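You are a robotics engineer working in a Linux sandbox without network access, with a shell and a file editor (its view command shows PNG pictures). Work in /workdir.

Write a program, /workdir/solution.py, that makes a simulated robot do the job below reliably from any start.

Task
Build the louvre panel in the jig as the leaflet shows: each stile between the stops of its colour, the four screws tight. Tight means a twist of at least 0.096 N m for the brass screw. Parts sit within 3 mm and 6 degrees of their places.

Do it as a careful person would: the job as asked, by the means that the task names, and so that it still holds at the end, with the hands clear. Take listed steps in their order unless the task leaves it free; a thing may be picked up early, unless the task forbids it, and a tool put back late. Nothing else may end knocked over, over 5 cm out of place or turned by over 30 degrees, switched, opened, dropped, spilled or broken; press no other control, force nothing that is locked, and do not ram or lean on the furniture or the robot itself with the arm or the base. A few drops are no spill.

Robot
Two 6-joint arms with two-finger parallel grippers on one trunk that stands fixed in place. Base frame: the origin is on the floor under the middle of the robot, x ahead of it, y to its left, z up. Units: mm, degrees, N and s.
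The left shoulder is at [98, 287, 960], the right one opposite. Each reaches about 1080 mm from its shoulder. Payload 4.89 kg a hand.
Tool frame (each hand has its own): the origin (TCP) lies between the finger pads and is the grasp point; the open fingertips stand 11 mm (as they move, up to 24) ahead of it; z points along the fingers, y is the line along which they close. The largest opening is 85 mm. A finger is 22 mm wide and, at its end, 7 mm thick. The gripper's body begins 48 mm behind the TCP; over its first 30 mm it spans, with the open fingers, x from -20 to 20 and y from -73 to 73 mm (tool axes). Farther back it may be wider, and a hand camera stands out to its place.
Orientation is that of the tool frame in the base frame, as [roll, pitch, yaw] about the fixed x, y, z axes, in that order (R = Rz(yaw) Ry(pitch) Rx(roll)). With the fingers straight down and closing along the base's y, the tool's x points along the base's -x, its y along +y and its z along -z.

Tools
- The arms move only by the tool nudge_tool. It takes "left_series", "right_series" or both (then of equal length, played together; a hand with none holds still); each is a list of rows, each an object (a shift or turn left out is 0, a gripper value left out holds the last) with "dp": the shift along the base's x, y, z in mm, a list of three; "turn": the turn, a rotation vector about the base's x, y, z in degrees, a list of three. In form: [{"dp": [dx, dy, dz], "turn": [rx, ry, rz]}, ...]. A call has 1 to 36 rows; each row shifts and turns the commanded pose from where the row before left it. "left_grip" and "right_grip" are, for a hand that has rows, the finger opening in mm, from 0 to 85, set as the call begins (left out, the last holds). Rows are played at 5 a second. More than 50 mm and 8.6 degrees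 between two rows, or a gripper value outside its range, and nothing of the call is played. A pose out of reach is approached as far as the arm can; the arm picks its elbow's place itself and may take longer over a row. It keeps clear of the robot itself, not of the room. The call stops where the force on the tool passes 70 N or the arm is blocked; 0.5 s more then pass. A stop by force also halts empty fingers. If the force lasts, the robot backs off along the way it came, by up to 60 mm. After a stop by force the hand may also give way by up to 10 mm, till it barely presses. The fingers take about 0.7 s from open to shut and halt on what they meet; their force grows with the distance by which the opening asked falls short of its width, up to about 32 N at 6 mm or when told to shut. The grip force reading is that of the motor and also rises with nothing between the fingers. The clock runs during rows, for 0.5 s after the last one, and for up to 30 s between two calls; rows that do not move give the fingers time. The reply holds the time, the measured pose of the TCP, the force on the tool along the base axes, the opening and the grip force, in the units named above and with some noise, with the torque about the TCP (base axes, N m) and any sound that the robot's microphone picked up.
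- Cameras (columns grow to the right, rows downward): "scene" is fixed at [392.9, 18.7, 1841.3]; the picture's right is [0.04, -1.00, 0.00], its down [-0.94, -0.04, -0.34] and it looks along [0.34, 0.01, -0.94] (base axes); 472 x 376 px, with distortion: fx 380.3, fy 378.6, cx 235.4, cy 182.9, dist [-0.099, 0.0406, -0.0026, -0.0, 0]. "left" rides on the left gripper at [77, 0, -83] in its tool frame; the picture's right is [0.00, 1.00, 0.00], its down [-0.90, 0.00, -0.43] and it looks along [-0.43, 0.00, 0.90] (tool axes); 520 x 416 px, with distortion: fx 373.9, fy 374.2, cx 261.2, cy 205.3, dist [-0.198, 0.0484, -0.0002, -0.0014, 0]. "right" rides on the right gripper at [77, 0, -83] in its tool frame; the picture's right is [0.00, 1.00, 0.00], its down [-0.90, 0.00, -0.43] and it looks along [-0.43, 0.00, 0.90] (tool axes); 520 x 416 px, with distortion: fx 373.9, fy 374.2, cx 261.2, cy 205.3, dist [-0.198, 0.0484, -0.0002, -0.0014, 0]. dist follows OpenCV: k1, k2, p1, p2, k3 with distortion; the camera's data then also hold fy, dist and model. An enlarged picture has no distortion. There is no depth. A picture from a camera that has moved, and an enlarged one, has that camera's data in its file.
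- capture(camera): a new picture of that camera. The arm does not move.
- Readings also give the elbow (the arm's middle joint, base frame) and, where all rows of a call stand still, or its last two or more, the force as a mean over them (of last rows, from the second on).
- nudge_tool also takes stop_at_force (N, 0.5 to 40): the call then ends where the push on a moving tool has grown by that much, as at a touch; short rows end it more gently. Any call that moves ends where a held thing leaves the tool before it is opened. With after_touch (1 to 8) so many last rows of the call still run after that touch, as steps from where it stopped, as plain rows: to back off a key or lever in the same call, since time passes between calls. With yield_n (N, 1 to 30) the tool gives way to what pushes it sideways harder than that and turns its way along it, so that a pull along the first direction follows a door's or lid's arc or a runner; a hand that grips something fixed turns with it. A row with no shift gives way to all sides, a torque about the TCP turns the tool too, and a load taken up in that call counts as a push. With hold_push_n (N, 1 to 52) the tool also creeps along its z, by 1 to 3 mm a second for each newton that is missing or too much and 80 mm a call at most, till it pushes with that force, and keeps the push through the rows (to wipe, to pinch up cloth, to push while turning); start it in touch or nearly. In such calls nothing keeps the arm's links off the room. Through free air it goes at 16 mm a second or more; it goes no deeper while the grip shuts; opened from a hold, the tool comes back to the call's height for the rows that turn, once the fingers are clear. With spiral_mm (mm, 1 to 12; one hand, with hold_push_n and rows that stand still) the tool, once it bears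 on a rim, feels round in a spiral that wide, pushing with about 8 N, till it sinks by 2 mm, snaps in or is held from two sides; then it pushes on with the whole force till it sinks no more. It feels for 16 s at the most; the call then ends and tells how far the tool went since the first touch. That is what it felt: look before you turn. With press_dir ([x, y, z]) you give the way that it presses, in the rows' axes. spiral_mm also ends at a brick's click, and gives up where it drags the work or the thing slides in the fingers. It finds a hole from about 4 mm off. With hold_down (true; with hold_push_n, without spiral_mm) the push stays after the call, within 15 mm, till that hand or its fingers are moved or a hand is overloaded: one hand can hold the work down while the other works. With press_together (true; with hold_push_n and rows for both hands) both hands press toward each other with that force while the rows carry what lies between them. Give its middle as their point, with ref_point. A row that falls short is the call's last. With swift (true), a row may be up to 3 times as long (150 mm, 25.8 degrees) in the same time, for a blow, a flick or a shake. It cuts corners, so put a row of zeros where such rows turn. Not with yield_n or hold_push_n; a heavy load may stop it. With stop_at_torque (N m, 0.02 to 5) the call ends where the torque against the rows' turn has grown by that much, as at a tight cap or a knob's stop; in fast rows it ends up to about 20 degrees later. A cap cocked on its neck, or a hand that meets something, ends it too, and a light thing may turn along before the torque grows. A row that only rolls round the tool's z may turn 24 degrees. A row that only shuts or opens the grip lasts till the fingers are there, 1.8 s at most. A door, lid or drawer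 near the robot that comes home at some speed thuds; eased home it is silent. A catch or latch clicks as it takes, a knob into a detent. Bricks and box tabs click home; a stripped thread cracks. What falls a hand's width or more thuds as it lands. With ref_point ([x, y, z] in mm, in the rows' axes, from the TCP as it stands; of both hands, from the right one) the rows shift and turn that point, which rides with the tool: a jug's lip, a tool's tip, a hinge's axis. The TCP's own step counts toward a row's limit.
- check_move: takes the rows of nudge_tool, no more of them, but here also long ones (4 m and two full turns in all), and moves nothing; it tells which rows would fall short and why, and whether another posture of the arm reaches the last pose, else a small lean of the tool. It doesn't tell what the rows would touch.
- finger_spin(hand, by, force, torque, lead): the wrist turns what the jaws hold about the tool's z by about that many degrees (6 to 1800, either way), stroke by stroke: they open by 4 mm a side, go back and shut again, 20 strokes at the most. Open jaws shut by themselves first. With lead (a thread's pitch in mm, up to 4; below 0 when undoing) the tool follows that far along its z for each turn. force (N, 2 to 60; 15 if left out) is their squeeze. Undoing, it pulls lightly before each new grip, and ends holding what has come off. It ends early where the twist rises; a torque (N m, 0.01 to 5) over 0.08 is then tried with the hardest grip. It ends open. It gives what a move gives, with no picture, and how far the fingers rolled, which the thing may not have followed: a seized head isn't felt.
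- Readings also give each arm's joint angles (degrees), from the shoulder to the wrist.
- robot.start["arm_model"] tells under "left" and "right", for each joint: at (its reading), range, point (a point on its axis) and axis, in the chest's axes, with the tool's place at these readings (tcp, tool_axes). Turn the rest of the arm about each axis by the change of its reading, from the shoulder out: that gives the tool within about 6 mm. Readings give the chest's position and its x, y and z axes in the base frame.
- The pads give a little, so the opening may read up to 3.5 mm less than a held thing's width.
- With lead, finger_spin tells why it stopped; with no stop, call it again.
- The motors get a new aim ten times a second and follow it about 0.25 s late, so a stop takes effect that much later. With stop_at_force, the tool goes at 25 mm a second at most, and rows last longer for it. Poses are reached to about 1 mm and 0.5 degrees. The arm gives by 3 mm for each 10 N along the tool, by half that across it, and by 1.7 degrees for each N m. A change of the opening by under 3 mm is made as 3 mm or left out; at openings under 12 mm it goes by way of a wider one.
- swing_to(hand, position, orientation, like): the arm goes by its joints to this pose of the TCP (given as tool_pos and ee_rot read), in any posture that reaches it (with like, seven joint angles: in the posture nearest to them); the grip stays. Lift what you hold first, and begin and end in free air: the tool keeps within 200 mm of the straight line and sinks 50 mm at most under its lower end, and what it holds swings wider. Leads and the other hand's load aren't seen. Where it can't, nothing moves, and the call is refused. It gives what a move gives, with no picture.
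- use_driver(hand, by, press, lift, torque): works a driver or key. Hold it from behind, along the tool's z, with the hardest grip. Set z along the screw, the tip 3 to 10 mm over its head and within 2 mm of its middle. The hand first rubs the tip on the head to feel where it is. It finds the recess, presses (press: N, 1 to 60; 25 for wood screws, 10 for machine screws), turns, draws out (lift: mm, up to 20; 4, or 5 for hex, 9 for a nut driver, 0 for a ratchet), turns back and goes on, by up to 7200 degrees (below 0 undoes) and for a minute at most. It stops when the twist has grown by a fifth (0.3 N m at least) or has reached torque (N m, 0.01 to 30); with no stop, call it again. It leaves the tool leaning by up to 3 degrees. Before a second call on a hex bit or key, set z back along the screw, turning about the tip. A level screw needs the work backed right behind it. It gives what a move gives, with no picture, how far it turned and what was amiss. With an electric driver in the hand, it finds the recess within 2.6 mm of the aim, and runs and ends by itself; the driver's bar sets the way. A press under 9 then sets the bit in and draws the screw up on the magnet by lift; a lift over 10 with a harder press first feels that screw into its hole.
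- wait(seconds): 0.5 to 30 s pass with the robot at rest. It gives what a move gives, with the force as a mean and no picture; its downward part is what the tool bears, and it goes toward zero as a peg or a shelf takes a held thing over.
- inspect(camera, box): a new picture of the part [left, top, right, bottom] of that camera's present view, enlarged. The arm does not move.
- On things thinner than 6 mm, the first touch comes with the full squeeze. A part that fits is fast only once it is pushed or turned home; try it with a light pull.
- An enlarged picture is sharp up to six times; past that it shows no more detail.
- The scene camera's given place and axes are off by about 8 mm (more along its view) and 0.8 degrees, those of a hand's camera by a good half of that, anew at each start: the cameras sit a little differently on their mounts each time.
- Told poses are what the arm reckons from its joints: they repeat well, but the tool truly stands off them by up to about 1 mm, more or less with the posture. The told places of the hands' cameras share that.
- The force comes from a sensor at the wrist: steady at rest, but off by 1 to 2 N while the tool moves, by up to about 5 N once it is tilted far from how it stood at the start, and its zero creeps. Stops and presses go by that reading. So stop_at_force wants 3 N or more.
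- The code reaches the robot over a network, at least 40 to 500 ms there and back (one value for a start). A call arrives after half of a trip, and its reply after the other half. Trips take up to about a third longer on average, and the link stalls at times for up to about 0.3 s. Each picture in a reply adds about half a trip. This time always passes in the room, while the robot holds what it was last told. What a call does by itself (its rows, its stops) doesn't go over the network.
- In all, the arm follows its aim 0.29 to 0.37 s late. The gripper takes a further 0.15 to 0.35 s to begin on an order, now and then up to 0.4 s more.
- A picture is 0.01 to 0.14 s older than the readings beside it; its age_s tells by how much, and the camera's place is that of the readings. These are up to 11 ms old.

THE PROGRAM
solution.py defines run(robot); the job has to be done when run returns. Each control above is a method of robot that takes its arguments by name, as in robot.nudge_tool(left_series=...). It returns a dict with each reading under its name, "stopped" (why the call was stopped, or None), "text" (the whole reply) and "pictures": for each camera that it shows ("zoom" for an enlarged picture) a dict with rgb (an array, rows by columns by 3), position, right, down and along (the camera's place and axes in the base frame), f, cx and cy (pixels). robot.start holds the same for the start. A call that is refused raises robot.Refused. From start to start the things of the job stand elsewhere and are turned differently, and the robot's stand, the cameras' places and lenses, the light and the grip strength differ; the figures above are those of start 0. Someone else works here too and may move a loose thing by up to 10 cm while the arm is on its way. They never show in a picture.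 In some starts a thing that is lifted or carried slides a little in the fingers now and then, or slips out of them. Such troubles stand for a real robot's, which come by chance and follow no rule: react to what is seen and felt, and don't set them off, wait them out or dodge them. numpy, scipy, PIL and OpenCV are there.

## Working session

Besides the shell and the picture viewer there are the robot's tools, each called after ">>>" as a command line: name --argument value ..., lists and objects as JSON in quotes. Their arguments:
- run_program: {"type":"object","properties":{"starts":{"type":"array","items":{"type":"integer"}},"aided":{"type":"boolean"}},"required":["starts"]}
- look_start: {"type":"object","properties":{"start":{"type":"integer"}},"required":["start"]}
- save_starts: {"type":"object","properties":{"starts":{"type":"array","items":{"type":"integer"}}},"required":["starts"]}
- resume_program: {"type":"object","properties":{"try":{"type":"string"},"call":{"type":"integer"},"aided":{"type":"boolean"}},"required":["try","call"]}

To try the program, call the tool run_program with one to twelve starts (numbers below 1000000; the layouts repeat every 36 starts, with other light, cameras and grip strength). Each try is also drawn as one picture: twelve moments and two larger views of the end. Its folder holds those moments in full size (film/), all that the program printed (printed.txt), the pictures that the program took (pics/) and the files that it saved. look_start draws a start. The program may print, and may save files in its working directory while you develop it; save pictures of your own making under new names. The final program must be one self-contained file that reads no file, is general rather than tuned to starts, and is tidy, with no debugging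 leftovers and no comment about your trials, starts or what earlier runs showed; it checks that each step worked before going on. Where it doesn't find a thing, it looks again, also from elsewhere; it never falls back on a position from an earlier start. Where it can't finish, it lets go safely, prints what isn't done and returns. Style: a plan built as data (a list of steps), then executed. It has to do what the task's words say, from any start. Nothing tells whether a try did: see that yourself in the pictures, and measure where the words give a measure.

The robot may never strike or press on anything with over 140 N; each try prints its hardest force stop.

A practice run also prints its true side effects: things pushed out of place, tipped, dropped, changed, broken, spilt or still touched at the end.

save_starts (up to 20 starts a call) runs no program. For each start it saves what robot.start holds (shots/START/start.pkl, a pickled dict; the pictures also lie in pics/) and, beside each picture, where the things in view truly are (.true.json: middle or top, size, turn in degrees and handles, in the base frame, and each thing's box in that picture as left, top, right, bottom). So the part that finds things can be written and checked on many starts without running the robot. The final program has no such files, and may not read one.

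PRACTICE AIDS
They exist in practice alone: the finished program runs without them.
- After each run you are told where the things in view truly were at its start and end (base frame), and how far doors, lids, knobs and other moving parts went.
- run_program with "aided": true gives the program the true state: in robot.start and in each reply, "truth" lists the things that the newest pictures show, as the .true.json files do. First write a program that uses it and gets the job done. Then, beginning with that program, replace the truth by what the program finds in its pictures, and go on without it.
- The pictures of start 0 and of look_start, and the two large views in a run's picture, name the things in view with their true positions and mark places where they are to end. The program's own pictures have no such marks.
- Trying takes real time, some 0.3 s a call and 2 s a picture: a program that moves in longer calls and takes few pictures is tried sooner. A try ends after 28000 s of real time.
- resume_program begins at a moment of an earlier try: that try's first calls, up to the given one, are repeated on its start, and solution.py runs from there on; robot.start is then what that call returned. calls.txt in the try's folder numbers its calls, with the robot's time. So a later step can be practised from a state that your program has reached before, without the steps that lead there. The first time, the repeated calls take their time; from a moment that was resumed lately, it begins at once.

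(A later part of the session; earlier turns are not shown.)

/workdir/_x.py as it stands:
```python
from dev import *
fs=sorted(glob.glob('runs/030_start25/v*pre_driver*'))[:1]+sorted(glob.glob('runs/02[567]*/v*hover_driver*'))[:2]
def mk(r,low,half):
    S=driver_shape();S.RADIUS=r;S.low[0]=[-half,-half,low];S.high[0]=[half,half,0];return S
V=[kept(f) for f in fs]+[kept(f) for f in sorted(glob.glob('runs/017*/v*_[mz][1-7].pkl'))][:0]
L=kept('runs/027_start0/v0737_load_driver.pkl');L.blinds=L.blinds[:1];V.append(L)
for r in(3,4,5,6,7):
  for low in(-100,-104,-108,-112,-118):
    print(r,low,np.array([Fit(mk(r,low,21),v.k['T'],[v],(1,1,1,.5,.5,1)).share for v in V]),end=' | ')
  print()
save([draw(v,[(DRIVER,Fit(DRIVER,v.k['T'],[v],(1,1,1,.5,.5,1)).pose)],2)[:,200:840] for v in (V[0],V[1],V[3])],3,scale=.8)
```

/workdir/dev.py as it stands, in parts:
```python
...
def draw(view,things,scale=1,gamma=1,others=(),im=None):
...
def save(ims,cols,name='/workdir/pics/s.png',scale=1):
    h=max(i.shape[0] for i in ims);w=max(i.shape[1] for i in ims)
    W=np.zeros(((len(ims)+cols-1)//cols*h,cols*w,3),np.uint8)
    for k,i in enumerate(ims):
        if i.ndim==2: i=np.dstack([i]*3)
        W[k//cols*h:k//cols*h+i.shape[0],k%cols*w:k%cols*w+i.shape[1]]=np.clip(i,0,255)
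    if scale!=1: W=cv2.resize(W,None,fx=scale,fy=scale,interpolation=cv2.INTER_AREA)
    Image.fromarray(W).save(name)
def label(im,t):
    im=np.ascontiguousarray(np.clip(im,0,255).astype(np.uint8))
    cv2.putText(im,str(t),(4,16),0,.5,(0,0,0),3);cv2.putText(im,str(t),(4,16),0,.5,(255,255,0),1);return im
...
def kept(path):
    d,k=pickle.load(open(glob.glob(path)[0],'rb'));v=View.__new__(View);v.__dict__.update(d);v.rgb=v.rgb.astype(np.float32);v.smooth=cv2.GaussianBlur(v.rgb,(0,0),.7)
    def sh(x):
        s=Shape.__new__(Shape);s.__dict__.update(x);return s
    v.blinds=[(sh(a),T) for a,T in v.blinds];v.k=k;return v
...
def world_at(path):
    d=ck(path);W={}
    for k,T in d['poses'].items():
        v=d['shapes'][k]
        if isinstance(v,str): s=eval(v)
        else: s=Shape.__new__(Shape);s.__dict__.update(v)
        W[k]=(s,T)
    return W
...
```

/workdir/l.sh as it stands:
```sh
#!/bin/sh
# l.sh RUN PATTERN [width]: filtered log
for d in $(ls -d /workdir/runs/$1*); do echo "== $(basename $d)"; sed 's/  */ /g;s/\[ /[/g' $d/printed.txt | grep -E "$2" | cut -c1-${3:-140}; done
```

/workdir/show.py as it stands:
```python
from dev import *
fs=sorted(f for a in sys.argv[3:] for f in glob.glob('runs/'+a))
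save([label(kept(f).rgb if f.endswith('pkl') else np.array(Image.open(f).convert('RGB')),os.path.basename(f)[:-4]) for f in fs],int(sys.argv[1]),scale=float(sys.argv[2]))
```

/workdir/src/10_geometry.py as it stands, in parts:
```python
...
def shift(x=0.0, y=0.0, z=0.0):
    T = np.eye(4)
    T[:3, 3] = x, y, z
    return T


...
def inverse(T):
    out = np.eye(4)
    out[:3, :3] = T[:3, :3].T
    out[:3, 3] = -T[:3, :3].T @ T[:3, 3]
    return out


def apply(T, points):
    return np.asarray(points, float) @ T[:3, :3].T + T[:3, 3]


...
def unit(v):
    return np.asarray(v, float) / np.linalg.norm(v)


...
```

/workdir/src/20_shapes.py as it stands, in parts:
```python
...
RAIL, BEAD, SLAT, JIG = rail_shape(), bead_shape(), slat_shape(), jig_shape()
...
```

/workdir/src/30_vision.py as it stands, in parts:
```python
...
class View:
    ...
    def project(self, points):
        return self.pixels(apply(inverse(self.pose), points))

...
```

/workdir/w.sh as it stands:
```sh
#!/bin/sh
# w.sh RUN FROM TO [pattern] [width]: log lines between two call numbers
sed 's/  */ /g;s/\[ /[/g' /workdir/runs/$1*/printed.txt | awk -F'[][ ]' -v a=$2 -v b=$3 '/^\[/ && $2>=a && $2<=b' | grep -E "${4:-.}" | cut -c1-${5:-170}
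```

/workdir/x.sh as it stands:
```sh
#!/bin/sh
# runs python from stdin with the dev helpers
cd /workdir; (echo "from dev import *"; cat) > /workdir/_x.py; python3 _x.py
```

```bash
cd /workdir && ./x.sh <<'E'
ims=[]
for run,v,c in (('035_start105','v0483*',12),('035_start91','v0450*',12)):
    view=kept('runs/%s/%s'%(run,v));W=world_at('runs/%s/ck_%02d.pkl'%(run,c))
    T=W['slat 5'][1].copy();T=shift(y=-32)@T
    others=list(W.values())
    im=draw(view,[(SLAT,T)],3,others=others)
    p=(view.project(T[:3,3])*3).astype(int)
    raw=draw(view,[],3)
    ims+= [raw[p[1]-330:p[1]+330,p[0]-200:p[0]+140],im[p[1]-330:p[1]+330,p[0]-200:p[0]+140]]
save(ims,4)
E
```

```text
(no output)
```

View /workdir/pics/s.png

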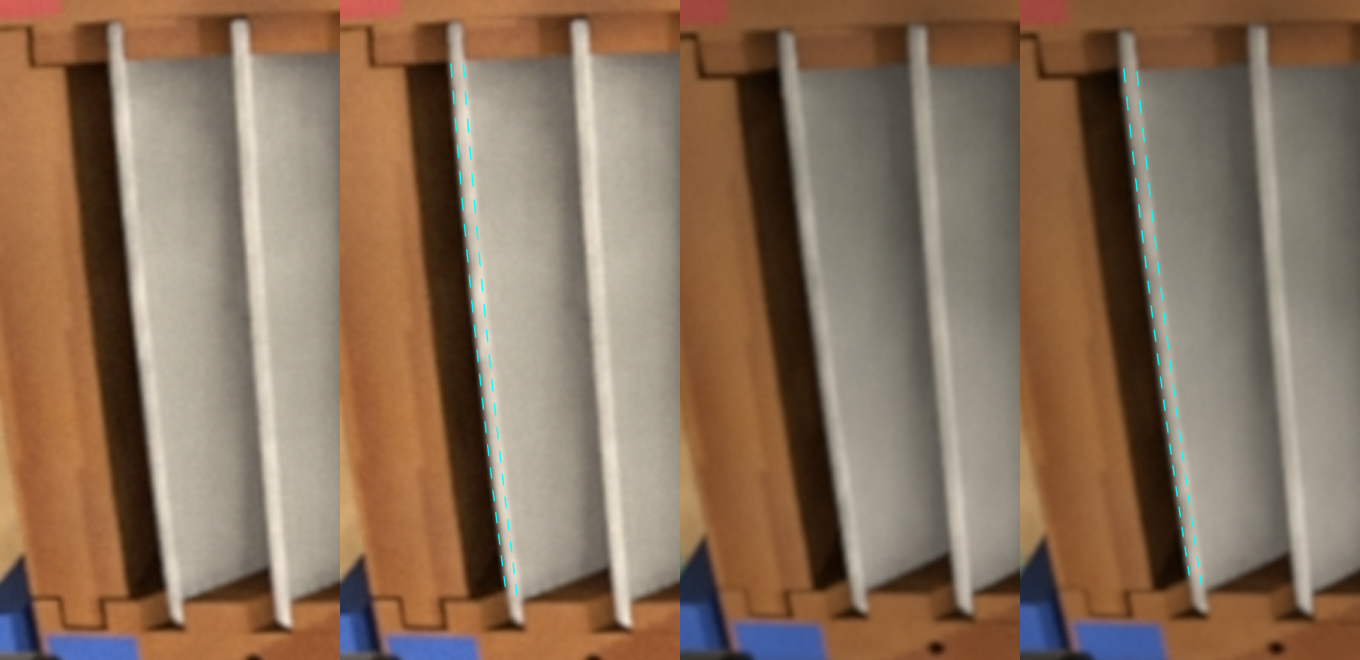

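```bash
cd /workdir
./w.sh 035_start104 655 720 '' 200; ls runs/035_start104/ | head -20 | tr '\n' ' '; sed -n '670,680p' runs/035_start104/calls.txt | cut -c1-400
```

```text
[655 1285] loose [0.98 0.9 876. 263. 743. ] [0.83 0.73 1061. 367. 743. ] [0. 0. 769. 152. 755.] [0. 0. 786. 152. 755.]
[658 1290] lying [1. 876. 264. 743.]
[658 1290] grasp screw 3 100.00
[658 1290] grasp screw 3 0.00 9.00 19.00 <[-19.6 0. 12.4] r[180. 83. 180.]>
[661 1296] refit screw 3 0.95 0.79 <[875.9 263.3 743.2] r[5.9 83. 15. ]> [-0.05 -0.22 -0.01 0.08 0.02 -0.71]
[665 1304] gripped 8.80 [-0.46 -0.1 0.92] [0.36 0.13 0.11 -0.04 0.16 -0.18]
[670 1319] set down screw 3 [-0.4 -0.1 0.4] <[954.4 499.8 764.5] r[180. -0.2 75. ]> [1.99 0.37 4.21 0.22 -0.89 0.39]
[675 1326] lying [0.97 960. 511. 743. ] [0.36 956. 492. 744. ] [0.34 965. 526. 743. ]
[675 1326] grasp screw 3 1.13 9.00 19.00 <[-15.2 0. 26.3] r[180. 23. 180.]>
[676 1330] TROUBLE stand screw 3 in its hole the left hand was held up on its way None None
[682 1341] hole 1.00 [0.54 -0.45 -0. ]
[691 1354] found driver <[781.1 540.7 966.4] r[0.5 -1. 32.3]>
[691 1354] tool block 0.21 <[747.2 512.4 740. ] r[0. -0. 26.8]>
[691 1354] found comb <[719.3 363. 740. ] r[0. -0. 98.6]>
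[691 1354] found screw block <[1001.4 275. 740. ] r[-0. 0. 51.1]>
[694 1363] loose [1. 1. 961. 511. 743.] [0.91 0.77 1063. 368. 743. ] [0.37 0.25 954. 493. 743. ]
[697 1370] lying [0.94 960. 511. 743. ] [0.24 958. 493. 743. ]
[697 1370] grasp screw 3 1.13 9.00 19.00 <[-15.2 0. 26.3] r[180. 23. 180.]>
[698 1375] TROUBLE stand screw 3 in its hole the left hand was held up on its way None None
[704 1385] hole 1.00 [0.51 -0.56 -0. ]
[713 1398] found driver <[781.1 540.7 966.3] r[0.7 -1.2 32.3]>
[713 1398] tool block 0.24 <[747.2 513.6 740. ] r[-0. -0. 25.5]>
[713 1398] found comb <[719. 363. 740.] r[-0. 0. 98.6]>
[713 1398] found screw block <[1001. 275. 740.] r[-0. -0. 51.1]>
[716 1406] loose [1. 1. 961. 511. 743.] [0.96 0.5 1062. 368. 743. ] [0.52 0.45 965. 525. 743. ] [0.5 0.38 792. 517. 861. ] [0.49 0.3 1072. 380. 743. ]
[719 1414] lying [0.92 960. 511. 743. ] [0.33 957. 492. 743. ]
[719 1414] grasp screw 3 1.13 9.00 19.00 <[-15.2 0. 26.3] r[180. 23. 180.]>
[720 1419] TROUBLE stand screw 3 in its hole the left hand was held up on its way None None
calls.txt ck_01.pkl ck_02.pkl ck_03.pkl ck_04.pkl ck_05.pkl ck_06.pkl ck_07.pkl ck_08.pkl ck_09.pkl ck_10.pkl ck_11.pkl ck_12.pkl ck_13.pkl ck_14.pkl ck_15.pkl ck_16.pkl ck_17.pkl ck_18.pkl ck_19.pkl 670 1319.0 s nudge_tool
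671 1320.8 s nudge_tool
672 1322.5 s nudge_tool
673 1325.0 s nudge_tool
674 1326.3 s wait
675 1326.5 s capture
676 1330.4 s nudge_tool
677 1331.6 s wait
678 1332.9 s wait
679 1334.6 s nudge_tool
680 1339.9 s nudge_tool
```

```bash
cd /workdir && ls runs/035_start104/ | grep -v -E '^(ck_|v[0-9])' | tr '\n' ' '; ./w.sh 035_start75 600 770 'lying|grasp|gripped|set down|TROUBLE|DONE|STANDS|loose' 170
```

```text
calls.txt film film.png pics printed.txt solution.py [611 1194] STANDS screw 2 0.79 0.76 [-0.06 -0.23 0.03] 0.15
[612 1195] DONE 16 stand screw 2 in its hole tries 0 cpu 29.13
[618 1204] grasp screw 3 1.19 9.00 19.00 <[-2.6 0. 29.9] r[180. 16. 180.]>
[625 1214] gripped 18.80 [0. -1.6 -1.4] [0.03 0.59 3.17 -0.11 -0.17 0.16]
[627 1218] TROUBLE stand screw 3 in its hole the fingers did not close on the screw 3 None None
[645 1250] grasp screw 3 9.19 9.00 19.00 <[-2.6 0. 29.9] r[180. 16. 180.]>
[651 1260] gripped 8.80 [0.75 -1.93 -1.02] [0.35 -0.9 2.86 -0.29 -0.48 -0.24]
[663 1282] STANDS screw 3 0.68 0.57 [-0.88 0.09 -0.07] 0.09
[664 1284] DONE 17 stand screw 3 in its hole tries 1 cpu 36.77
[683 1324] loose [0.65 0.58 864. 139. 798. ] [0.67 0.45 861. 441. 744. ] [0. 0. 778. 102. 755.] [0. 0. 795. 102. 755.] [0. 0. 812. 102. 755.]
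[686 1331] lying
[689 1337] lying [0.91 868. 454. 743. ]
[689 1337] grasp screw 4 100.00
[689 1337] grasp screw 4 14
[689 1337] grasp screw 4 4.15 24.00 34.00 <[-21.8 -0.6 2.7] r[-96.9 1. -82.1]>
[698 1359] gripped 24.00 [0.84 -0.26 1.07] [0.28 1.04 -0.36 0.01 0.14 0.04]
[703 1372] set down screw 4 [0.6 -1. 0.2] <[937.9 249.3 765. ] r[180. 8.1 -90. ]> [0.1 -0.23 -0.13 -0.13 0.1 0.21]
[708 1380] lying [1. 937. 249. 743.] [0.48 924. 249. 743. ]
[708 1380] grasp screw 4 100.00
[708 1380] grasp screw 4 0.00 9.00 19.00 <[-19.6 0. 12.4] r[180. 83. 180.]>
[715 1396] gripped 8.80 [0.55 -1.26 -0.38] [0.04 0.11 -0.6 0.14 -0.2 -0.04]
[720 1411] set down screw 4 [0.4 -1.2 0.3] <[955.5 450.2 763.8] r[180. 0.2 75. ]> [0.01 0.5 -0.17 0.25 0.14 -0.2 ]
[725 1421] lying [1. 959. 461. 743.]
[725 1421] grasp screw 4 1.20 9.00 19.00 <[-15.2 0. 26.3] r[180. 23. 180.]>
[726 1426] TROUBLE stand screw 4 in its hole the left hand was held up on its way None None
[744 1457] loose [1. 1. 958. 461. 743.] [0.45 0.19 952. 444. 743. ]
[747 1461] lying [0.98 959. 461. 743. ] [0.49 964. 477. 744. ] [0.41 955. 442. 744. ]
[747 1461] grasp screw 4 1.20 9.00 19.00 <[-15.2 0. 26.3] r[180. 23. 180.]>
[748 1467] TROUBLE stand screw 4 in its hole the left hand was held up on its way None None
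[766 1498] loose [1. 1. 958. 462. 743.] [0.52 0.42 951. 446. 743. ] [0. 0. 791. 580. 743.] [0. 0. 810. 521. 813.]
[769 1502] lying [0.94 959. 461. 743. ] [0.51 964. 475. 743. ] [0.42 958. 443. 744. ]
[769 1502] grasp screw 4 1.20 9.00 19.00 <[-15.2 0. 26.3] r[180. 23. 180.]>
[770 1508] TROUBLE stand screw 4 in its hole the left hand was held up on its way None None
```

```bash
cd /workdir && ./w.sh 035_start89 545 770 'lying|grasp|gripped|set down|TROUBLE|DONE|STANDS|screw down|load|hole' 170
```

```text
[549 952] load 8.70 1.00 1.00 [-0.04 -0.1 -0.04 -0.55 0.54 -0. ]
[553 959] screw down 0 0 [1.7 -2. 2.3] [-0.27 -0.53 -0.23 0. -0.3 -0.12]
[557 962] STANDS screw 1 1.00 1.00 [-0.49 -0.9 -0.03] 0.21
[558 964] DONE 15 stand screw 1 in its hole tries 0 cpu 27.01
[561 970] hole 1.00 [-0.22 1.68 -0. ]
[564 976] grasp screw 2 1.47 9.00 19.00 <[-0.5 0. 30.1] r[180. 10. 180.]>
[571 985] gripped 8.70 [1.14 -0.1 0.42] [-0.31 0.22 -0.5 -0.15 -0.15 -0.15]
[577 993] load 8.70 0.95 0.90 [-0. -0.05 0.05 -0.33 -0.07 -0. ]
[580 998] screw down 0 0 [1.3 -0.8 -0.4] [-0.02 -0.54 -0.06 -0. 0.15 0.17]
[584 1002] STANDS screw 2 0.44 0.39 [-0.17 -0.37 0.1 ] 0.15
[584 1002] TROUBLE stand screw 2 in its hole the screw does not stand in its hole None None
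[590 1013] hole 0.78 [-0.98 1.25 0. ]
[605 1041] lying [1. 950. 19. 743.]
[605 1041] grasp screw 2 100.00
[605 1041] grasp screw 2 14
[605 1041] grasp screw 2 4.74 18.00 28.00 <[-22.9 -0.4 4.3] r[152.9 55.7 155.2]>
[615 1063] gripped 4.00 [0.88 -0.58 1.44] [-0.57 -0.39 -0.95 -0.14 0.01 0.2 ]
[620 1074] set down screw 2 [0.8 -0.5 0.4] <[876. 199.3 765.8] r[180. -24. 15.]> [0.26 0.17 0.35 0.07 0.08 0.24]
[625 1084] lying [1. 881. 198. 743.] [0.48 863. 193. 743. ]
[625 1084] grasp screw 2 2.56 9.00 19.00 <[-16.4 0. 25.2] r[180. 27. 180.]>
[633 1099] gripped 8.70 [0.78 -0.9 -0.55] [-0.14 -0.46 -1.2 -0.02 -0.31 -0.31]
[639 1110] load 8.70 0.89 0.73 [2. -0.45 -0.34 -5.36 -16.01 0.14]
[642 1114] screw down 0 0 [-0.8 2.1 1.5] [-0.18 0.58 11.03 0.03 -0.05 -0.08]
[645 1116] load 8.70 0.81 0.69 [-1.28 0.68 -0.62 3.46 6.81 -0.32]
[647 1120] screw down -1 0 [0.5 -0.5 0.8] [-1.22 -0.11 9.49 0.13 0.27 0.26]
[650 1122] load 8.70 0.72 0.49 [-0.04 -0.1 -0.08 -0.3 0.62 -0.02]
[653 1127] screw down 1 0 [1.2 -0.5 0.5] [-0.23 0.63 9.09 -0.2 -0.31 0.19]
[656 1129] load 8.70 0.83 0.59 [1.12 -0.97 -0.44 -4.63 -5.86 0.12]
[658 1134] screw down 0 1 [0.3 0.3 0.2] [0.55 0.04 5.58 0.12 -0.13 -0.21]
[661 1136] load 8.70 0.81 0.59 [0.03 -0.07 0.12 0.16 1.27 0. ]
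[663 1140] screw down 0 -1 [0.3 0. 0.7] [-0.56 -0.12 5.91 0.36 -0.02 -0.19]
[666 1142] load 8.70 0.85 0.66 [2.55 -1.38 0.27 -7.77 -14.38 -0.24]
[670 1149] screw down 0 0 [0.3 -0.2 0.1] [-2.2 1.19 5.77 0.04 -0.35 0.12]
[673 1152] load 8.70 0.55 0.51 [-3.25 1.97 -3.35 6.17 9.53 0.13]
[677 1160] screw down -2 0 [0.7 0. 0.9] [0.56 0.52 1.36 0.06 -0.38 0.11]
[681 1164] STANDS screw 2 0.44 0.30 [1.37 -0.48 0.51] 0.37
[681 1164] TROUBLE stand screw 2 in its hole the screw does not stand in its hole None None
[687 1174] hole 0.67 [0.74 1.68 0. ]
[687 1174] STANDS screw 2 0.55 0.39 [-0.03 1.66 0.07] 0.48
[688 1175] DONE 16 stand screw 2 in its hole tries 2 cpu 40.57
[691 1182] hole 1.00 [0.18 0.42 -0. ]
[698 1195] TROUBLE stand screw 3 in its hole the left hand was held up on its way None None
[702 1204] TROUBLE stand screw 3 in its hole the left hand was held up on its way None None
[708 1211] hole 1.00 [0.02 0.26 -0. ]
[727 1245] TROUBLE stand screw 3 in its hole the left hand was held up on its way None None
[731 1253] TROUBLE stand screw 3 in its hole the left hand was held up on its way None None
[737 1260] hole 1.00 [0.02 0.29 -0. ]
[758 1290] lying [1. 926. 391. 743.] [0.52 938. 381. 744. ] [0.4 915. 405. 743. ]
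[758 1290] grasp screw 3 100.00
[758 1290] grasp screw 3 0.57 9.00 19.00 <[-20.5 0. 11.1] r[180. 87. 180.]>
[767 1307] gripped 8.70 [0.6 0.07 0.46] [0.65 -0.08 -0.99 -0.06 -0.04 -0.01]
```

```bash
cd /workdir && ls runs/035_start89/v05[5-9]* runs/035_start89/v06[89]*; ./l.sh 035 'STANDS|\] hole' 40 | awk '/STANDS/{printf "S%s ", $6} /hole/{printf "h%s ", $4} /==/{printf "\n%s ",$2}'; python3 show.py 3 1 '035_start89/v0557*' '035_start89/v0561*' '035_start89/v0584*' '035_start89/v0590*' '035_start89/v0681*' '035_start89/v0687*'
```

```text
runs/035_start89/v0557_stood_67.pkl
runs/035_start89/v0561_hole_68.pkl
runs/035_start89/v0564_block_69.pkl
runs/035_start89/v0567_hover_screw_2_70.pkl
runs/035_start89/v0577_load_screw_2_71.pkl
runs/035_start89/v0584_stood_72.pkl
runs/035_start89/v0590_hole_73.pkl
runs/035_start89/v0596_survey_74.pkl
runs/035_start89/v0596_survey_75.pkl
runs/035_start89/v0681_stood_88.pkl
runs/035_start89/v0687_hole_89.pkl
runs/035_start89/v0691_hole_90.pkl
runs/035_start89/v0694_block_91.pkl
runs/035_start89/v0697_survey_92.pkl

035_start104 h1.00 S0.81 h1.00 S0.82 h1.00 h1.00 h1.00 h1.00 h1.00 S0.77 h0.25 S0.29 h1.00 h1.00 h1.00 h1.00 
035_start105 h1.00 S0.94 h1.00 h1.00 h1.00 h1.00 h1.00 h1.00 h1.00 h1.00 h1.00 h1.00 h1.00 h1.00 h1.00 h1.00 h1.00 
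035_start73 h1.00 S1.00 h1.00 S1.00 h1.00 S0.96 h1.00 h1.00 h1.00 h1.00 h1.00 
035_start75 h1.00 S0.67 h1.00 S0.79 h1.00 h1.00 S0.68 h1.00 h1.00 h1.00 h1.00 h1.00 
035_start88 h1.00 S0.61 h1.00 S0.70 h1.00 S0.52 h1.00 S0.92 
035_start89 h1.00 S1.00 h1.00 S0.44 h0.78 S0.44 h0.67 S0.55 h1.00 h1.00 h1.00 S0.89 h0.83 h1.00 h0.67 S0.20 h1.00 h0.92 
035_start91 h1.00 S0.81 h1.00 h1.00 S0.81 h1.00 S0.70 h0.36 S0.21 h1.00 S0.97 
035_start92 h1.00 S1.00 h1.00 h1.00 S0.73 h1.00 S0.60 h0.25 S0.42 h1.00 S0.91 
035_start93 h1.00 S1.00 h0.25 S0.37 h0.28 h0.34 h1.00 S0.80 h1.00 S0.54 h1.00 S0.77 
035_start97 h1.00 S0.84 h1.00 S0.55 h0.92 S0.70 h1.00 S1.00 
```

View /workdir/pics/s.png

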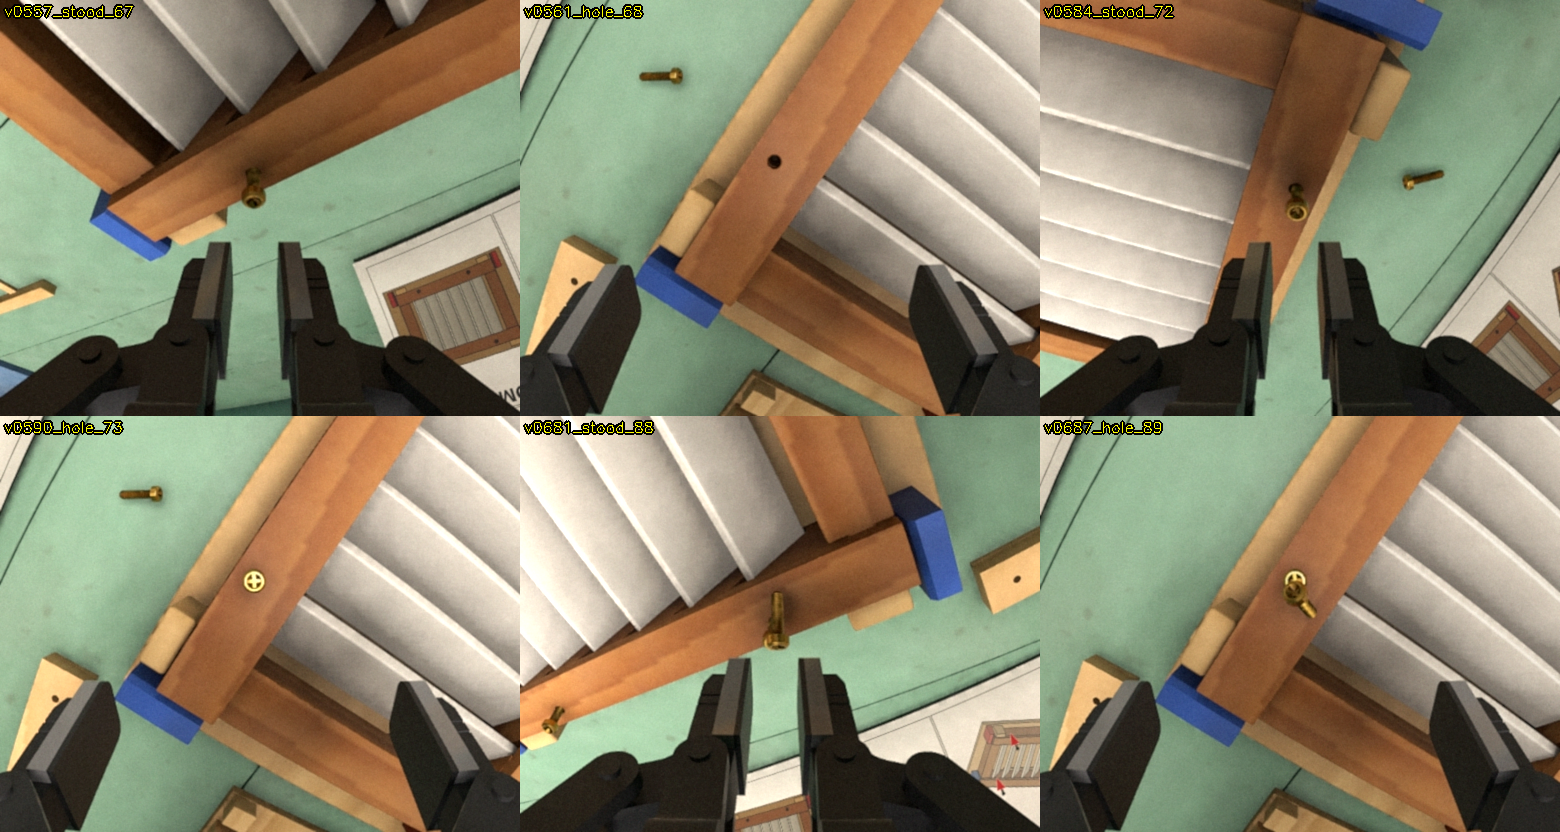

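```bash
cd /workdir && cat src/35_finding.py; sed -n '150,237p' src/20_shapes.py
```

```text
# ---------------------------------------------------------------- finding things by colour

def ramp(value, low, high):
    return np.clip((value - low) / (high - low), 0, 1)


def tint_from(view, jig):
    """The gains that give the bench in front of the jig its usual colour. The view has none applied."""
    spots = apply(jig, list(itertools.product(range(-152, -134, 3), range(-170, 171, 5), (BENCH - PLATE,))))
    colours = view.sample(view.project(spots[view.sees(spots)])[None])[0]
    r, g, b = np.median(colours[colours.max(1) <= np.percentile(colours.max(1), 30)], 0)
    gains = np.array([0.82 * g / r, 1.0, 0.81 * g / b])
    return gains / gains.min()


def hues(rgb):
    """How much each pixel looks like each of the colours that matter here, from 0 to 1."""
    r, g, b = (rgb[..., k] + 8.0 for k in range(3))
    warm, cool = np.log(r / g), np.log(b / g)
    lit = ramp(np.maximum(np.maximum(r, g), b), 45, 75)
    speck = cv2.morphologyEx(cool + 0.3 * warm, cv2.MORPH_BLACKHAT, np.ones((13, 13), np.uint8))
    red = ramp(warm + cool, 0.15, 0.4) * ramp(warm, 0.2, 0.35) * lit
    return {"red": red,
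            "blue": ramp(cool, 0.15, 0.35) * ramp(warm, 0.1, 0.0) * lit,
            "brown": ramp(warm, 0.25, 0.32) * (1 - red),
            "yellow": ramp(cool, -0.9, -1.2) * ramp(warm, 0.55, 0.4) * lit,
            "green": ramp(warm, -0.03, -0.12) * ramp(cool, 0.12, 0.05),
            "wood": np.maximum(ramp(warm, 0.03, 0.1) * ramp(cool, -0.17, -0.27), ramp(r, 240, 255)),
            "brass": ramp(speck, 0.04, 0.22) * ramp(cool, -0.3, -0.5) * ramp(warm, 0.62, 0.5),
            "white": ramp(np.abs(warm - 0.03), 0.13, 0.07) * ramp(cool, -0.24, -0.17) * ramp(cool, 0.15, 0.08) * lit}


class Relief:
    """The height of the known things' tops, or of the bench, over an area."""

    def __init__(self, things, centre, reach, swell=0.0):
        self.corner, steps = np.array(centre[:2]) - reach, np.arange(0, 2 * reach + 2, 2.0)
        floor = np.stack(np.broadcast_arrays(self.corner[0] + steps[:, None], self.corner[1] + steps, BENCH), -1)
        eye, shares = np.array([*centre[:2], 1e6]), np.ones(len(steps) ** 2)
        for shape, T in things:
            back = inverse(T)
            shares = np.minimum(shares, shape.meets(apply(back, eye), apply(back, floor.reshape(-1, 3))))
        self.heights = np.float32(eye[2] + shares * (BENCH - eye[2])).reshape(len(steps), -1)
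        self.heights = cv2.dilate(self.heights, cv2.getStructuringElement(cv2.MORPH_ELLIPSE, (int(swell) | 1,) * 2))

    def __call__(self, points):
        cells = np.clip(np.round((points[..., :2] - self.corner) / 2), 0, len(self.heights) - 1).astype(int)
        return self.heights[cells[..., 0], cells[..., 1]]


def level_bench(points):
    return np.full(points.shape[:-1], BENCH)


class Plan:
    """Views redrawn from straight above, true to scale for whatever lies so high over the ground."""

    def __init__(self, views, height, centre, half, cell=2.0, others=(), ground=level_bench):
        self.ground, self.cell, self.centre = ground, cell, np.array(centre[:2], float)
        xs, ys = (c + np.arange(-(h // cell), h // cell + 1) * cell for c, h in zip(centre, half))
        spots = np.stack(np.meshgrid(xs, ys), -1)
        self.points = np.dstack([spots, ground(spots) + height])
        layers = []
        for view in views:
            pixels = view.project(self.points)
            seen = view.inside(pixels) & (view.sample(pixels, view.free(others)) > 0.9)
            layers.append((hues(view.sample(pixels)), seen))
        self.seen = sum(seen.astype(np.float32) for _, seen in layers)
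        self.hue = {name: np.float32(sum(maps[name] * seen for maps, seen in layers) / np.maximum(self.seen, 1)) ** 2
                    for name in layers[0][0]}

    def at(self, hue, points):
        cells = np.round((points[..., :2] - self.points[0, 0, :2]) / self.cell).astype(int)
        return self.hue[hue][tuple(np.clip(cells[..., 1 - k], 0, self.seen.shape[k] - 1) for k in (0, 1))]

    def scan(self, pattern, yaws, count, apart=20.0):
        """The best poses on the ground for a pattern of (hue, weight, [(xs, ys), ...]) patches, as (score, pose) pairs."""
        rows, cols = self.seen.shape
        size = int(np.hypot(rows, cols)) | 1
        pad = int(max(np.abs(patches).max() for _, _, patches in pattern) / self.cell) + 2
        size += 2 * pad
        total = sum(max(weight, 0) for _, weight, _ in pattern)
        peaks = []
        for yaw in yaws:
            R = turn(z=yaw)[:2, :2]
            warp = np.c_[R, (np.array([cols, rows]) - 1) / 2 - R @ np.full(2, (size - 1) / 2)]
            sums = {name: cv2.integral(cv2.warpAffine(self.hue[name], warp, (size, size), flags=cv2.WARP_INVERSE_MAP + 1),
                                       sdepth=cv2.CV_32F) for name in {name for name, _, _ in pattern}}
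            score = np.zeros((size - 2 * pad,) * 2, np.float32)
            for name, weight, patches in pattern:
                bounds = np.floor(np.sort(patches) / self.cell + 0.999).astype(int) + pad
                area = np.prod(bounds[..., 1] - bounds[..., 0], 1).sum()
                for xs, ys in bounds:
                    for (x, y), sign in zip(itertools.product(xs, ys), (1, -1, -1, 1)):
                        score += sums[name][y:y + len(score), x:x + len(score)] * (sign * weight / area / total)
            for _ in range(count):
                _, best, _, spot = cv2.minMaxLoc(score)
                xy = self.centre + R @ (np.array(spot) + pad - (size - 1) / 2) * self.cell
                peaks.append((best, xy, yaw))
                cv2.circle(score, spot, int(apart / self.cell), -1.0, -1)
        found = []
        for best, xy, yaw in sorted(peaks, key=lambda peak: -peak[0]):
            if len(found) < count and all(np.linalg.norm(xy - T[:2, 3]) > apart for _, T in found):
                found.append((best, flat(*xy, self.ground(xy), yaw)))
        return found


def both_ends(xs, ys):
    return [(xs, ys), ((-xs[0], -xs[1]), ys)]


def both_sides(xs, ys):
    return [(xs, ys), (xs, (-ys[0], -ys[1]))]


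JIG_PATTERN = [("red", 1, both_sides((-119, -79), (137, 153))), ("blue", 1, both_sides((79, 119), (137, 153))),
               ("red", -0.4, both_sides((-75, -60), (137, 153))), ("blue", -0.4, both_sides((123, 138), (137, 153)))]
LEAFLET_FOOT = [("white", 1, [((3, 14), (-210, 210))]), ("white", -1, [((-14, -3), (-190, 190))]),
                ("white", -0.2, both_sides((3, 14), (212, 240)))]


def fit_jig(view, guess):
    """For a camera that is not calibrated: the share of edges found, the jig's pose, and the camera's offset along its view."""
    fits = []
    for along in (-12, -4, 4, 12):
        view.pose = view.told @ shift(z=along)
        fit = Fit(JIG, guess, [view], (12, 12, 3, 0.6, 0.6, 3))
        fits.append((fit.share, flat(*fit.pose[:2, 3], PLATE, yaw_of(fit.pose)), along + fit.pose[2, 3] - PLATE))
    return max(fits, key=lambda fit: fit[0])


def find_jig(view, centre):
    peaks = Plan([view], PLATE + 42 - BENCH, centre, (330, 400)).scan(JIG_PATTERN, range(0, 360, 4), 3)
    return max((fit_jig(view, above(T, PLATE - BENCH)) for _, T in peaks), key=lambda fit: fit[0])


def outline(hue, length, width, rim=8):
    """The pattern of a bar in one colour, with a rim in others."""
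    x, y = length / 2, width / 2
    return [(hue, 1, [((-x, x), (-y, y))]), (hue, -0.3, both_ends((x + 3, x + 3 + rim), (-y, y))),
            (hue, -0.5, both_sides((-x, x), (y + 3, y + 3 + rim)))]


def stile_pattern(colour):
    return [(colour, 1, both_ends((105, 133), (-14, 3))), ("brown", 0.3, [((-100, 100), (-14, 14))]),
            ("brown", 0.2, both_ends((105, 135), (6, 14)))]


def lies_clear(shape, T, things):
    """Whether the middle line of a shape at this pose stays outside these things."""
    spine = (shape.low[0] + shape.high[0]) / 2 + np.outer(np.linspace(-0.4, 0.4, 9), [shape.size[0], 0, 0])
    return gaps_to(apply(T, spine)[None], np.zeros(9), things)[0] > 1.0


class Kind:
    """A sort of thing: its shape, how it rests on the bench, and its pattern from above at height top."""

    def __init__(self, shape, rest, pattern, top, slack, period=180, flips=(0,), cell=2.0):
        self.shape, self.rest, self.pattern, self.top = shape, rest, pattern, top
        self.slack, self.period, self.flips, self.cell = slack, period, flips, cell

    def fit(self, guess, views, others):
        """The best fit near a guess, of those for each way round."""
        fits = [Fit(self.shape, moved(guess, dr=(0, 0, flip)), views, self.slack, others) for flip in self.flips]
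        return max(fits, key=lambda fit: fit.share)

    def guesses(self, views, centre, half, count, others=(), ground=level_bench):
        plan = Plan(views, self.top, centre, half, self.cell, others, ground)
        peaks = plan.scan(self.pattern, range(0, self.period, 3 if self.cell > 1 else 15), count, 16.0)
        return [(score, T @ self.rest) for score, T in peaks]

    def search(self, views, centre, half, others, count, hints):
        """Up to so many things of this sort in an area or at the hinted poses, clear of the other things."""
        guesses = self.guesses(views, centre, half, 2 * count + 12)
        guesses = [T for score, T in guesses if score > 0.25 and lies_clear(self.shape, T, others)]
        fits = [self.fit(T, views, others) for T in [*hints, *guesses[:2 * count + 3]]]
        found = []
        for fit in sorted(fits, key=lambda fit: -fit.share - fit.support):
            clear = lies_clear(self.shape, fit.pose, [*others, *((self.shape, T) for T in found)])
            if clear and fit.share > 0.6 and fit.support > 0.45 and len(found) < count:
                found.append(fit.pose)
        return found


FALLEN_SLACK = np.array([10, 8, 8, 12, 4, 4])
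CROSS = [("yellow", 1, [((-17, 17), (-17, 17))]), ("yellow", -0.6, [((-5, 5), (-1, 1)), ((-1, 1), (-5, 5))])]
KINDS = {
    "red stile": Kind(STILE["red"], shift(z=18), stile_pattern("red"), 36, (6, 6, 2, 0.3, 0.3, 3), 360),
    "blue stile": Kind(STILE["blue"], shift(z=18), stile_pattern("blue"), 36, (6, 6, 2, 0.3, 0.3, 3), 360),
    "rail": Kind(RAIL, shift(z=18), outline("brown", 165, 30), 36, (10, 12, 2, 0.3, 0.3, 5)),
    "bead": Kind(BEAD, shift(z=14), outline("brown", 270, 30), 18, (10, 6, 5, 0.5, 2, 3)),
    "slat": Kind(SLAT, shift(z=27), outline("white", 169, 7), 46, (8, 6, 1, 2, 0.3, 3)),
    "comb": Kind(COMB, shift(), outline("wood", 196, 126), 22, (10, 8, 0, 0, 0, 4)),
    "screw block": Kind(SCREW_BLOCK, shift(), outline("wood", 190, 32), 15, (8, 8, 0, 0, 0, 4)),
    "driver": Kind(DRIVER, shift(z=226.5), CROSS, 226.5, (4, 4, 1, 0.5, 0.5, 10), 90, range(0, 180, 18), 1.0),
    "screw": Kind(SCREW, shift(z=3.4) @ turn(y=83), outline("brass", 22, 5, 3), 3, (0, 3, 4, 14, 0, 0), 180, (0, 180), 1.0),
}


def kind_of(name):
    return KINDS[name.rstrip(" 0123456789")]


def resting_poses(size, things, centre, reach=126):
    """Poses all round a point in which a bar of this size would rest on the things, and points along its middle line."""
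    length, width, height = size
    steps, marks = np.arange(-reach, reach + 1, 7.0), np.linspace(-0.47, 0.47, 16) * length
    x, y, yaw = (a.ravel() for a in np.meshgrid(centre[0] + steps, centre[1] + steps, np.radians(np.arange(0, 180, 5))))
    poses = np.tile(np.eye(4), (len(x), 1, 1))
    poses[:, :2, 3], poses[:, :2, 0] = np.c_[x, y], np.c_[np.cos(yaw), np.sin(yaw)]
    ground = Relief(things, centre, reach + length / 2, max(width / 2 - 6, 0))(spread_out(poses, np.outer(marks, (1, 0, 0))))
    grades = (ground[:, None, 8:] - ground[:, :8, None]) / (marks[8:] - marks[:8, None])
    middles = (ground[:, :8, None] - grades * marks[:8, None]).reshape(len(x), -1)
    best = np.arange(len(x)), middles.argmax(1)
    poses[:, :3, :3] = Rotation.from_euler("yz", np.c_[-np.arctan(grades.reshape(len(x), -1)[best]), yaw]).as_matrix()
    poses[:, 2, 3] = middles[best] + height / 2
    return poses, spread_out(poses, np.outer(marks, (1, 0, 0)))


def find_fallen(shape, hue, views, centre, things, alike):
    """The pose of a bar of this hue that lies anyhow near a point, or None. Things that are alike in hue are known already."""
    fits = []
    for R in (np.eye(4), turn(x=90)):
        size = np.abs(shape.size @ R[:3, :3])
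        poses, lines = resting_poses(size, things, centre)
        scores = np.zeros(len(poses))
        for view in views:
            signs = view.free() * (hues(view.rgb)[hue] * (1.1 + 0.9 * view.free(alike)) - 1)
            pixels = view.project(lines).reshape(-1, 37 * 16, 2)
            signs = view.sample(pixels, cv2.GaussianBlur(signs, (0, 0), 1 + size[1] / 5)) * view.inside(pixels)
            scores += signs.reshape(len(poses), -1).sum(1)
        for _ in range(5):
            k = scores.argmax()
            first = max((Fit(shape, poses[k] @ R @ turn(x=roll), views, FALLEN_SLACK, things) for roll in (0, -22, 22)),
                        key=lambda fit: fit.score)
            fits += [Fit(shape, first.pose @ half, views, FALLEN_SLACK / 2, things) for half in HALF_TURNS]
            note("  fallen", scores[k] / 16 / len(views), poses[k] @ R, first.share, *[fit.score for fit in fits[-4:]])  # dev
            scores[np.linalg.norm(lines - lines[k], axis=2).max(1) < 22] = -np.inf
    fits = [fit for fit in fits if fit.share > 0.55 and lies_clear(shape, fit.pose, things)]
    return max(fits, key=lambda fit: fit.score).pose if fits else None


def bead_way_round(T, view):
    """A bead's pose, turned end for end if its holes show on the other side."""
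    def brightness(y):
        points = apply(T, [(-HOLE_X, y, 4), (HOLE_X, y, 4)])
        return view.sample(view.project(points)[None])[0].sum(1)[view.sees(points)].sum()
    return T if brightness(HOLE_Y) <= brightness(-HOLE_Y) else T @ turn(z=180)

def bead_shape():
    body = around(270, 30, 8)
    edges = box_edges(*body)[:8] + circle(-HOLE_X, HOLE_Y, 4, 3) + circle(HOLE_X, HOLE_Y, 4, 3)
    return Shape(edges, [body])


def slat_shape():
    """Standing on edge, with its thickness along y."""
    body = around(169, 6.8, 37.4)
    return Shape(box_edges(*body), [body], piece=7.0)


def jig_shape():
    """The origin is the middle of the plate's top; the red stops are on the -x side."""
    plate = [(-124.4, 124.4), (-164.3, 164.3), (-12, 0)]
    edges, boxes = rectangle(plate[0], plate[1], 0), [plate]
    for s, t in itertools.product((-1, 1), repeat=2):
        xs, (inner, bevel, outer) = (78 * s, 118.7 * s), (136.7 * t, 140.6 * t, 152.6 * t)
        edges += [((xs[0], y, z), (xs[1], y, z))
                  for y, z in ((outer, 42), (bevel, 42), (inner, 40.5), (inner, 0), (outer, 0))]
        for x in xs:
            edges += [((x, bevel, 42), (x, outer, 42)), ((x, inner, 0), (x, outer, 0)),
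                      ((x, inner, 0), (x, inner, 40.5)), ((x, outer, 0), (x, outer, 42))]
        block = [(105.5 * s, 118.5 * s), (100.2 * t, 129.3 * t), (0, 41)]
        edges += rectangle(block[0], block[1], 41)
        boxes += [[xs, (inner, outer), (0, 42)], block]
    return Shape(edges, boxes)


def comb_shape():
    """The origin is on the bench; the slats stand across it, 32 mm apart."""
    racks = [[(-100, 100), (47.4 * s, 62.6 * s), (0, 22)] for s in (-1, 1)]
    return Shape([edge for rack in racks for edge in rectangle(*rack[:2], 22)], [[(-92, 92), (-50, 50), (0, 4)], *racks])


def block(xs, ys, zs):
    return Shape([], [[xs, ys, zs]])


def plain_block(length, width, height):
    body = [*around(length, width), (0, height)]
    return Shape(box_edges(*body), [body])


def ring(radius):
    return Shape(circle(0, 0, 0, radius, 12), [[*around(2 * radius, 2 * radius), (-1, -0.5)]])


def driver_shape():
    """The electric driver, upright, with the middle of the cross on its top at the origin."""
    edges = []
    for s in (-1, 1):
        edges += loop([(21 * s, -13, -94), (21 * s, 13, -94), (21 * s, 13, -30), (21 * s, -13, -30)])
        for swap in (slice(None), slice(None, None, -1)):
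            strokes = [((1.1 * s, t * 1.1), (1.1 * s, t * 5)) for t in (-1, 1)] + [((5 * s, -1.1), (5 * s, 1.1))]
            edges += [((*a[swap], 0), (*b[swap], 0)) for a, b in strokes]
    boxes = [[(-21, 21), (-21, 21), (-108, 0)], [(-13, 13), (-34, 34), (-146, -108)], [(-3, 3), (-3, 3), (-BIT, -146)]]
    return Rounded(edges, boxes, piece=6.0)


def fingertip(gap):
    """How far the fingertips stand ahead of the TCP at this opening."""
    return np.sqrt(57.15 ** 2 - (gap / 2 - 6.1) ** 2) - 32.75


def gripper_shape(gap):
    """The pads' outline and the boxes of fingers and links, in the tool frame."""
    tip, half = fingertip(gap), gap / 2
    edges, boxes = [], []
    for s in (-1, 1):
        inner, outer = (half + 0.15) * s, (half + 6.7) * s
        edges += [((-11, inner, tip - 34), (-11, inner, tip - 5)), ((11, outer, tip - 12), (11, outer, tip - 4)),
                  ((10, inner, tip - 3.3), (10, outer, tip - 3.3))]
        boxes += [[(-10.9, 10.9), (inner, outer), (tip - 38, tip - 4.5)],
                  [(-7, 7), (inner, outer), (tip - 38, tip)],
                  [(-7, 7), (inner, (half + 14) * s), (tip - 45, tip - 9)],
                  [(-20, 20), ((half + 1) * s, (half + 17) * s), (tip - 70, tip - 36)],
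                  [(-15, 15), (inner, (half + 38) * s), (tip - 70, tip - 38)]]
    return Shape(edges, boxes, piece=4.0)


STILE = {"red": stile_shape(1), "blue": stile_shape(-1)}
RAIL, BEAD, SLAT, JIG = rail_shape(), bead_shape(), slat_shape(), jig_shape()
COMB, DRIVER, SCREW_BLOCK, TOOL_BLOCK = comb_shape(), driver_shape(), plain_block(190, 32, 15), plain_block(190, 70, 70)
SCREW = Turned([(1.8, -12), (2.4, -11), (2.4, 8.1), (4.65, 8.15), (4.65, 10.7), (3.7, 12)], 2.5)
TIP = Turned([(0.7, 0), (2.9, 6), (3, 60)], 4.0)  # the driver's bit
HOLE, SOCKET = ring(3), ring(5.2)  # in a bead, in the tool block
```

```bash
cd /workdir && ./x.sh <<'E'
ims=[]
for d in sorted(glob.glob('runs/035*')):
    c=ck(d+'/ck_15.pkl');jig=c['hands']['left']['jig']
    places=[apply(jig,(95*s,70*e,44)) for s in(1,-1) for e in(-1,1)]
    for f in sorted(glob.glob(d+'/v*_hole_*')+glob.glob(d+'/v*_stood_*')):
        v=kept(f)
        cl=unit([0,-.08,1])
        loc=[apply(inverse(v.pose),p) for p in places]
        k=np.argmin([np.linalg.norm(l[:2]/l[2]-(0,-.08)) for l in loc]);p=places[k]
        px=v.project(p+(0,0,7)).astype(int);r=int(18*374/loc[k][2])
        if px.min()<r: continue
        im=cv2.resize(v.rgb[px[1]-r:px[1]+r,px[0]-r:px[0]+r],(120,120),interpolation=cv2.INTER_CUBIC)
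        ims.append(label(im,d.split('start')[1]+' '+os.path.basename(f)[2:7]))
print(len(ims));save(ims,13)
E
```

```text
118
```

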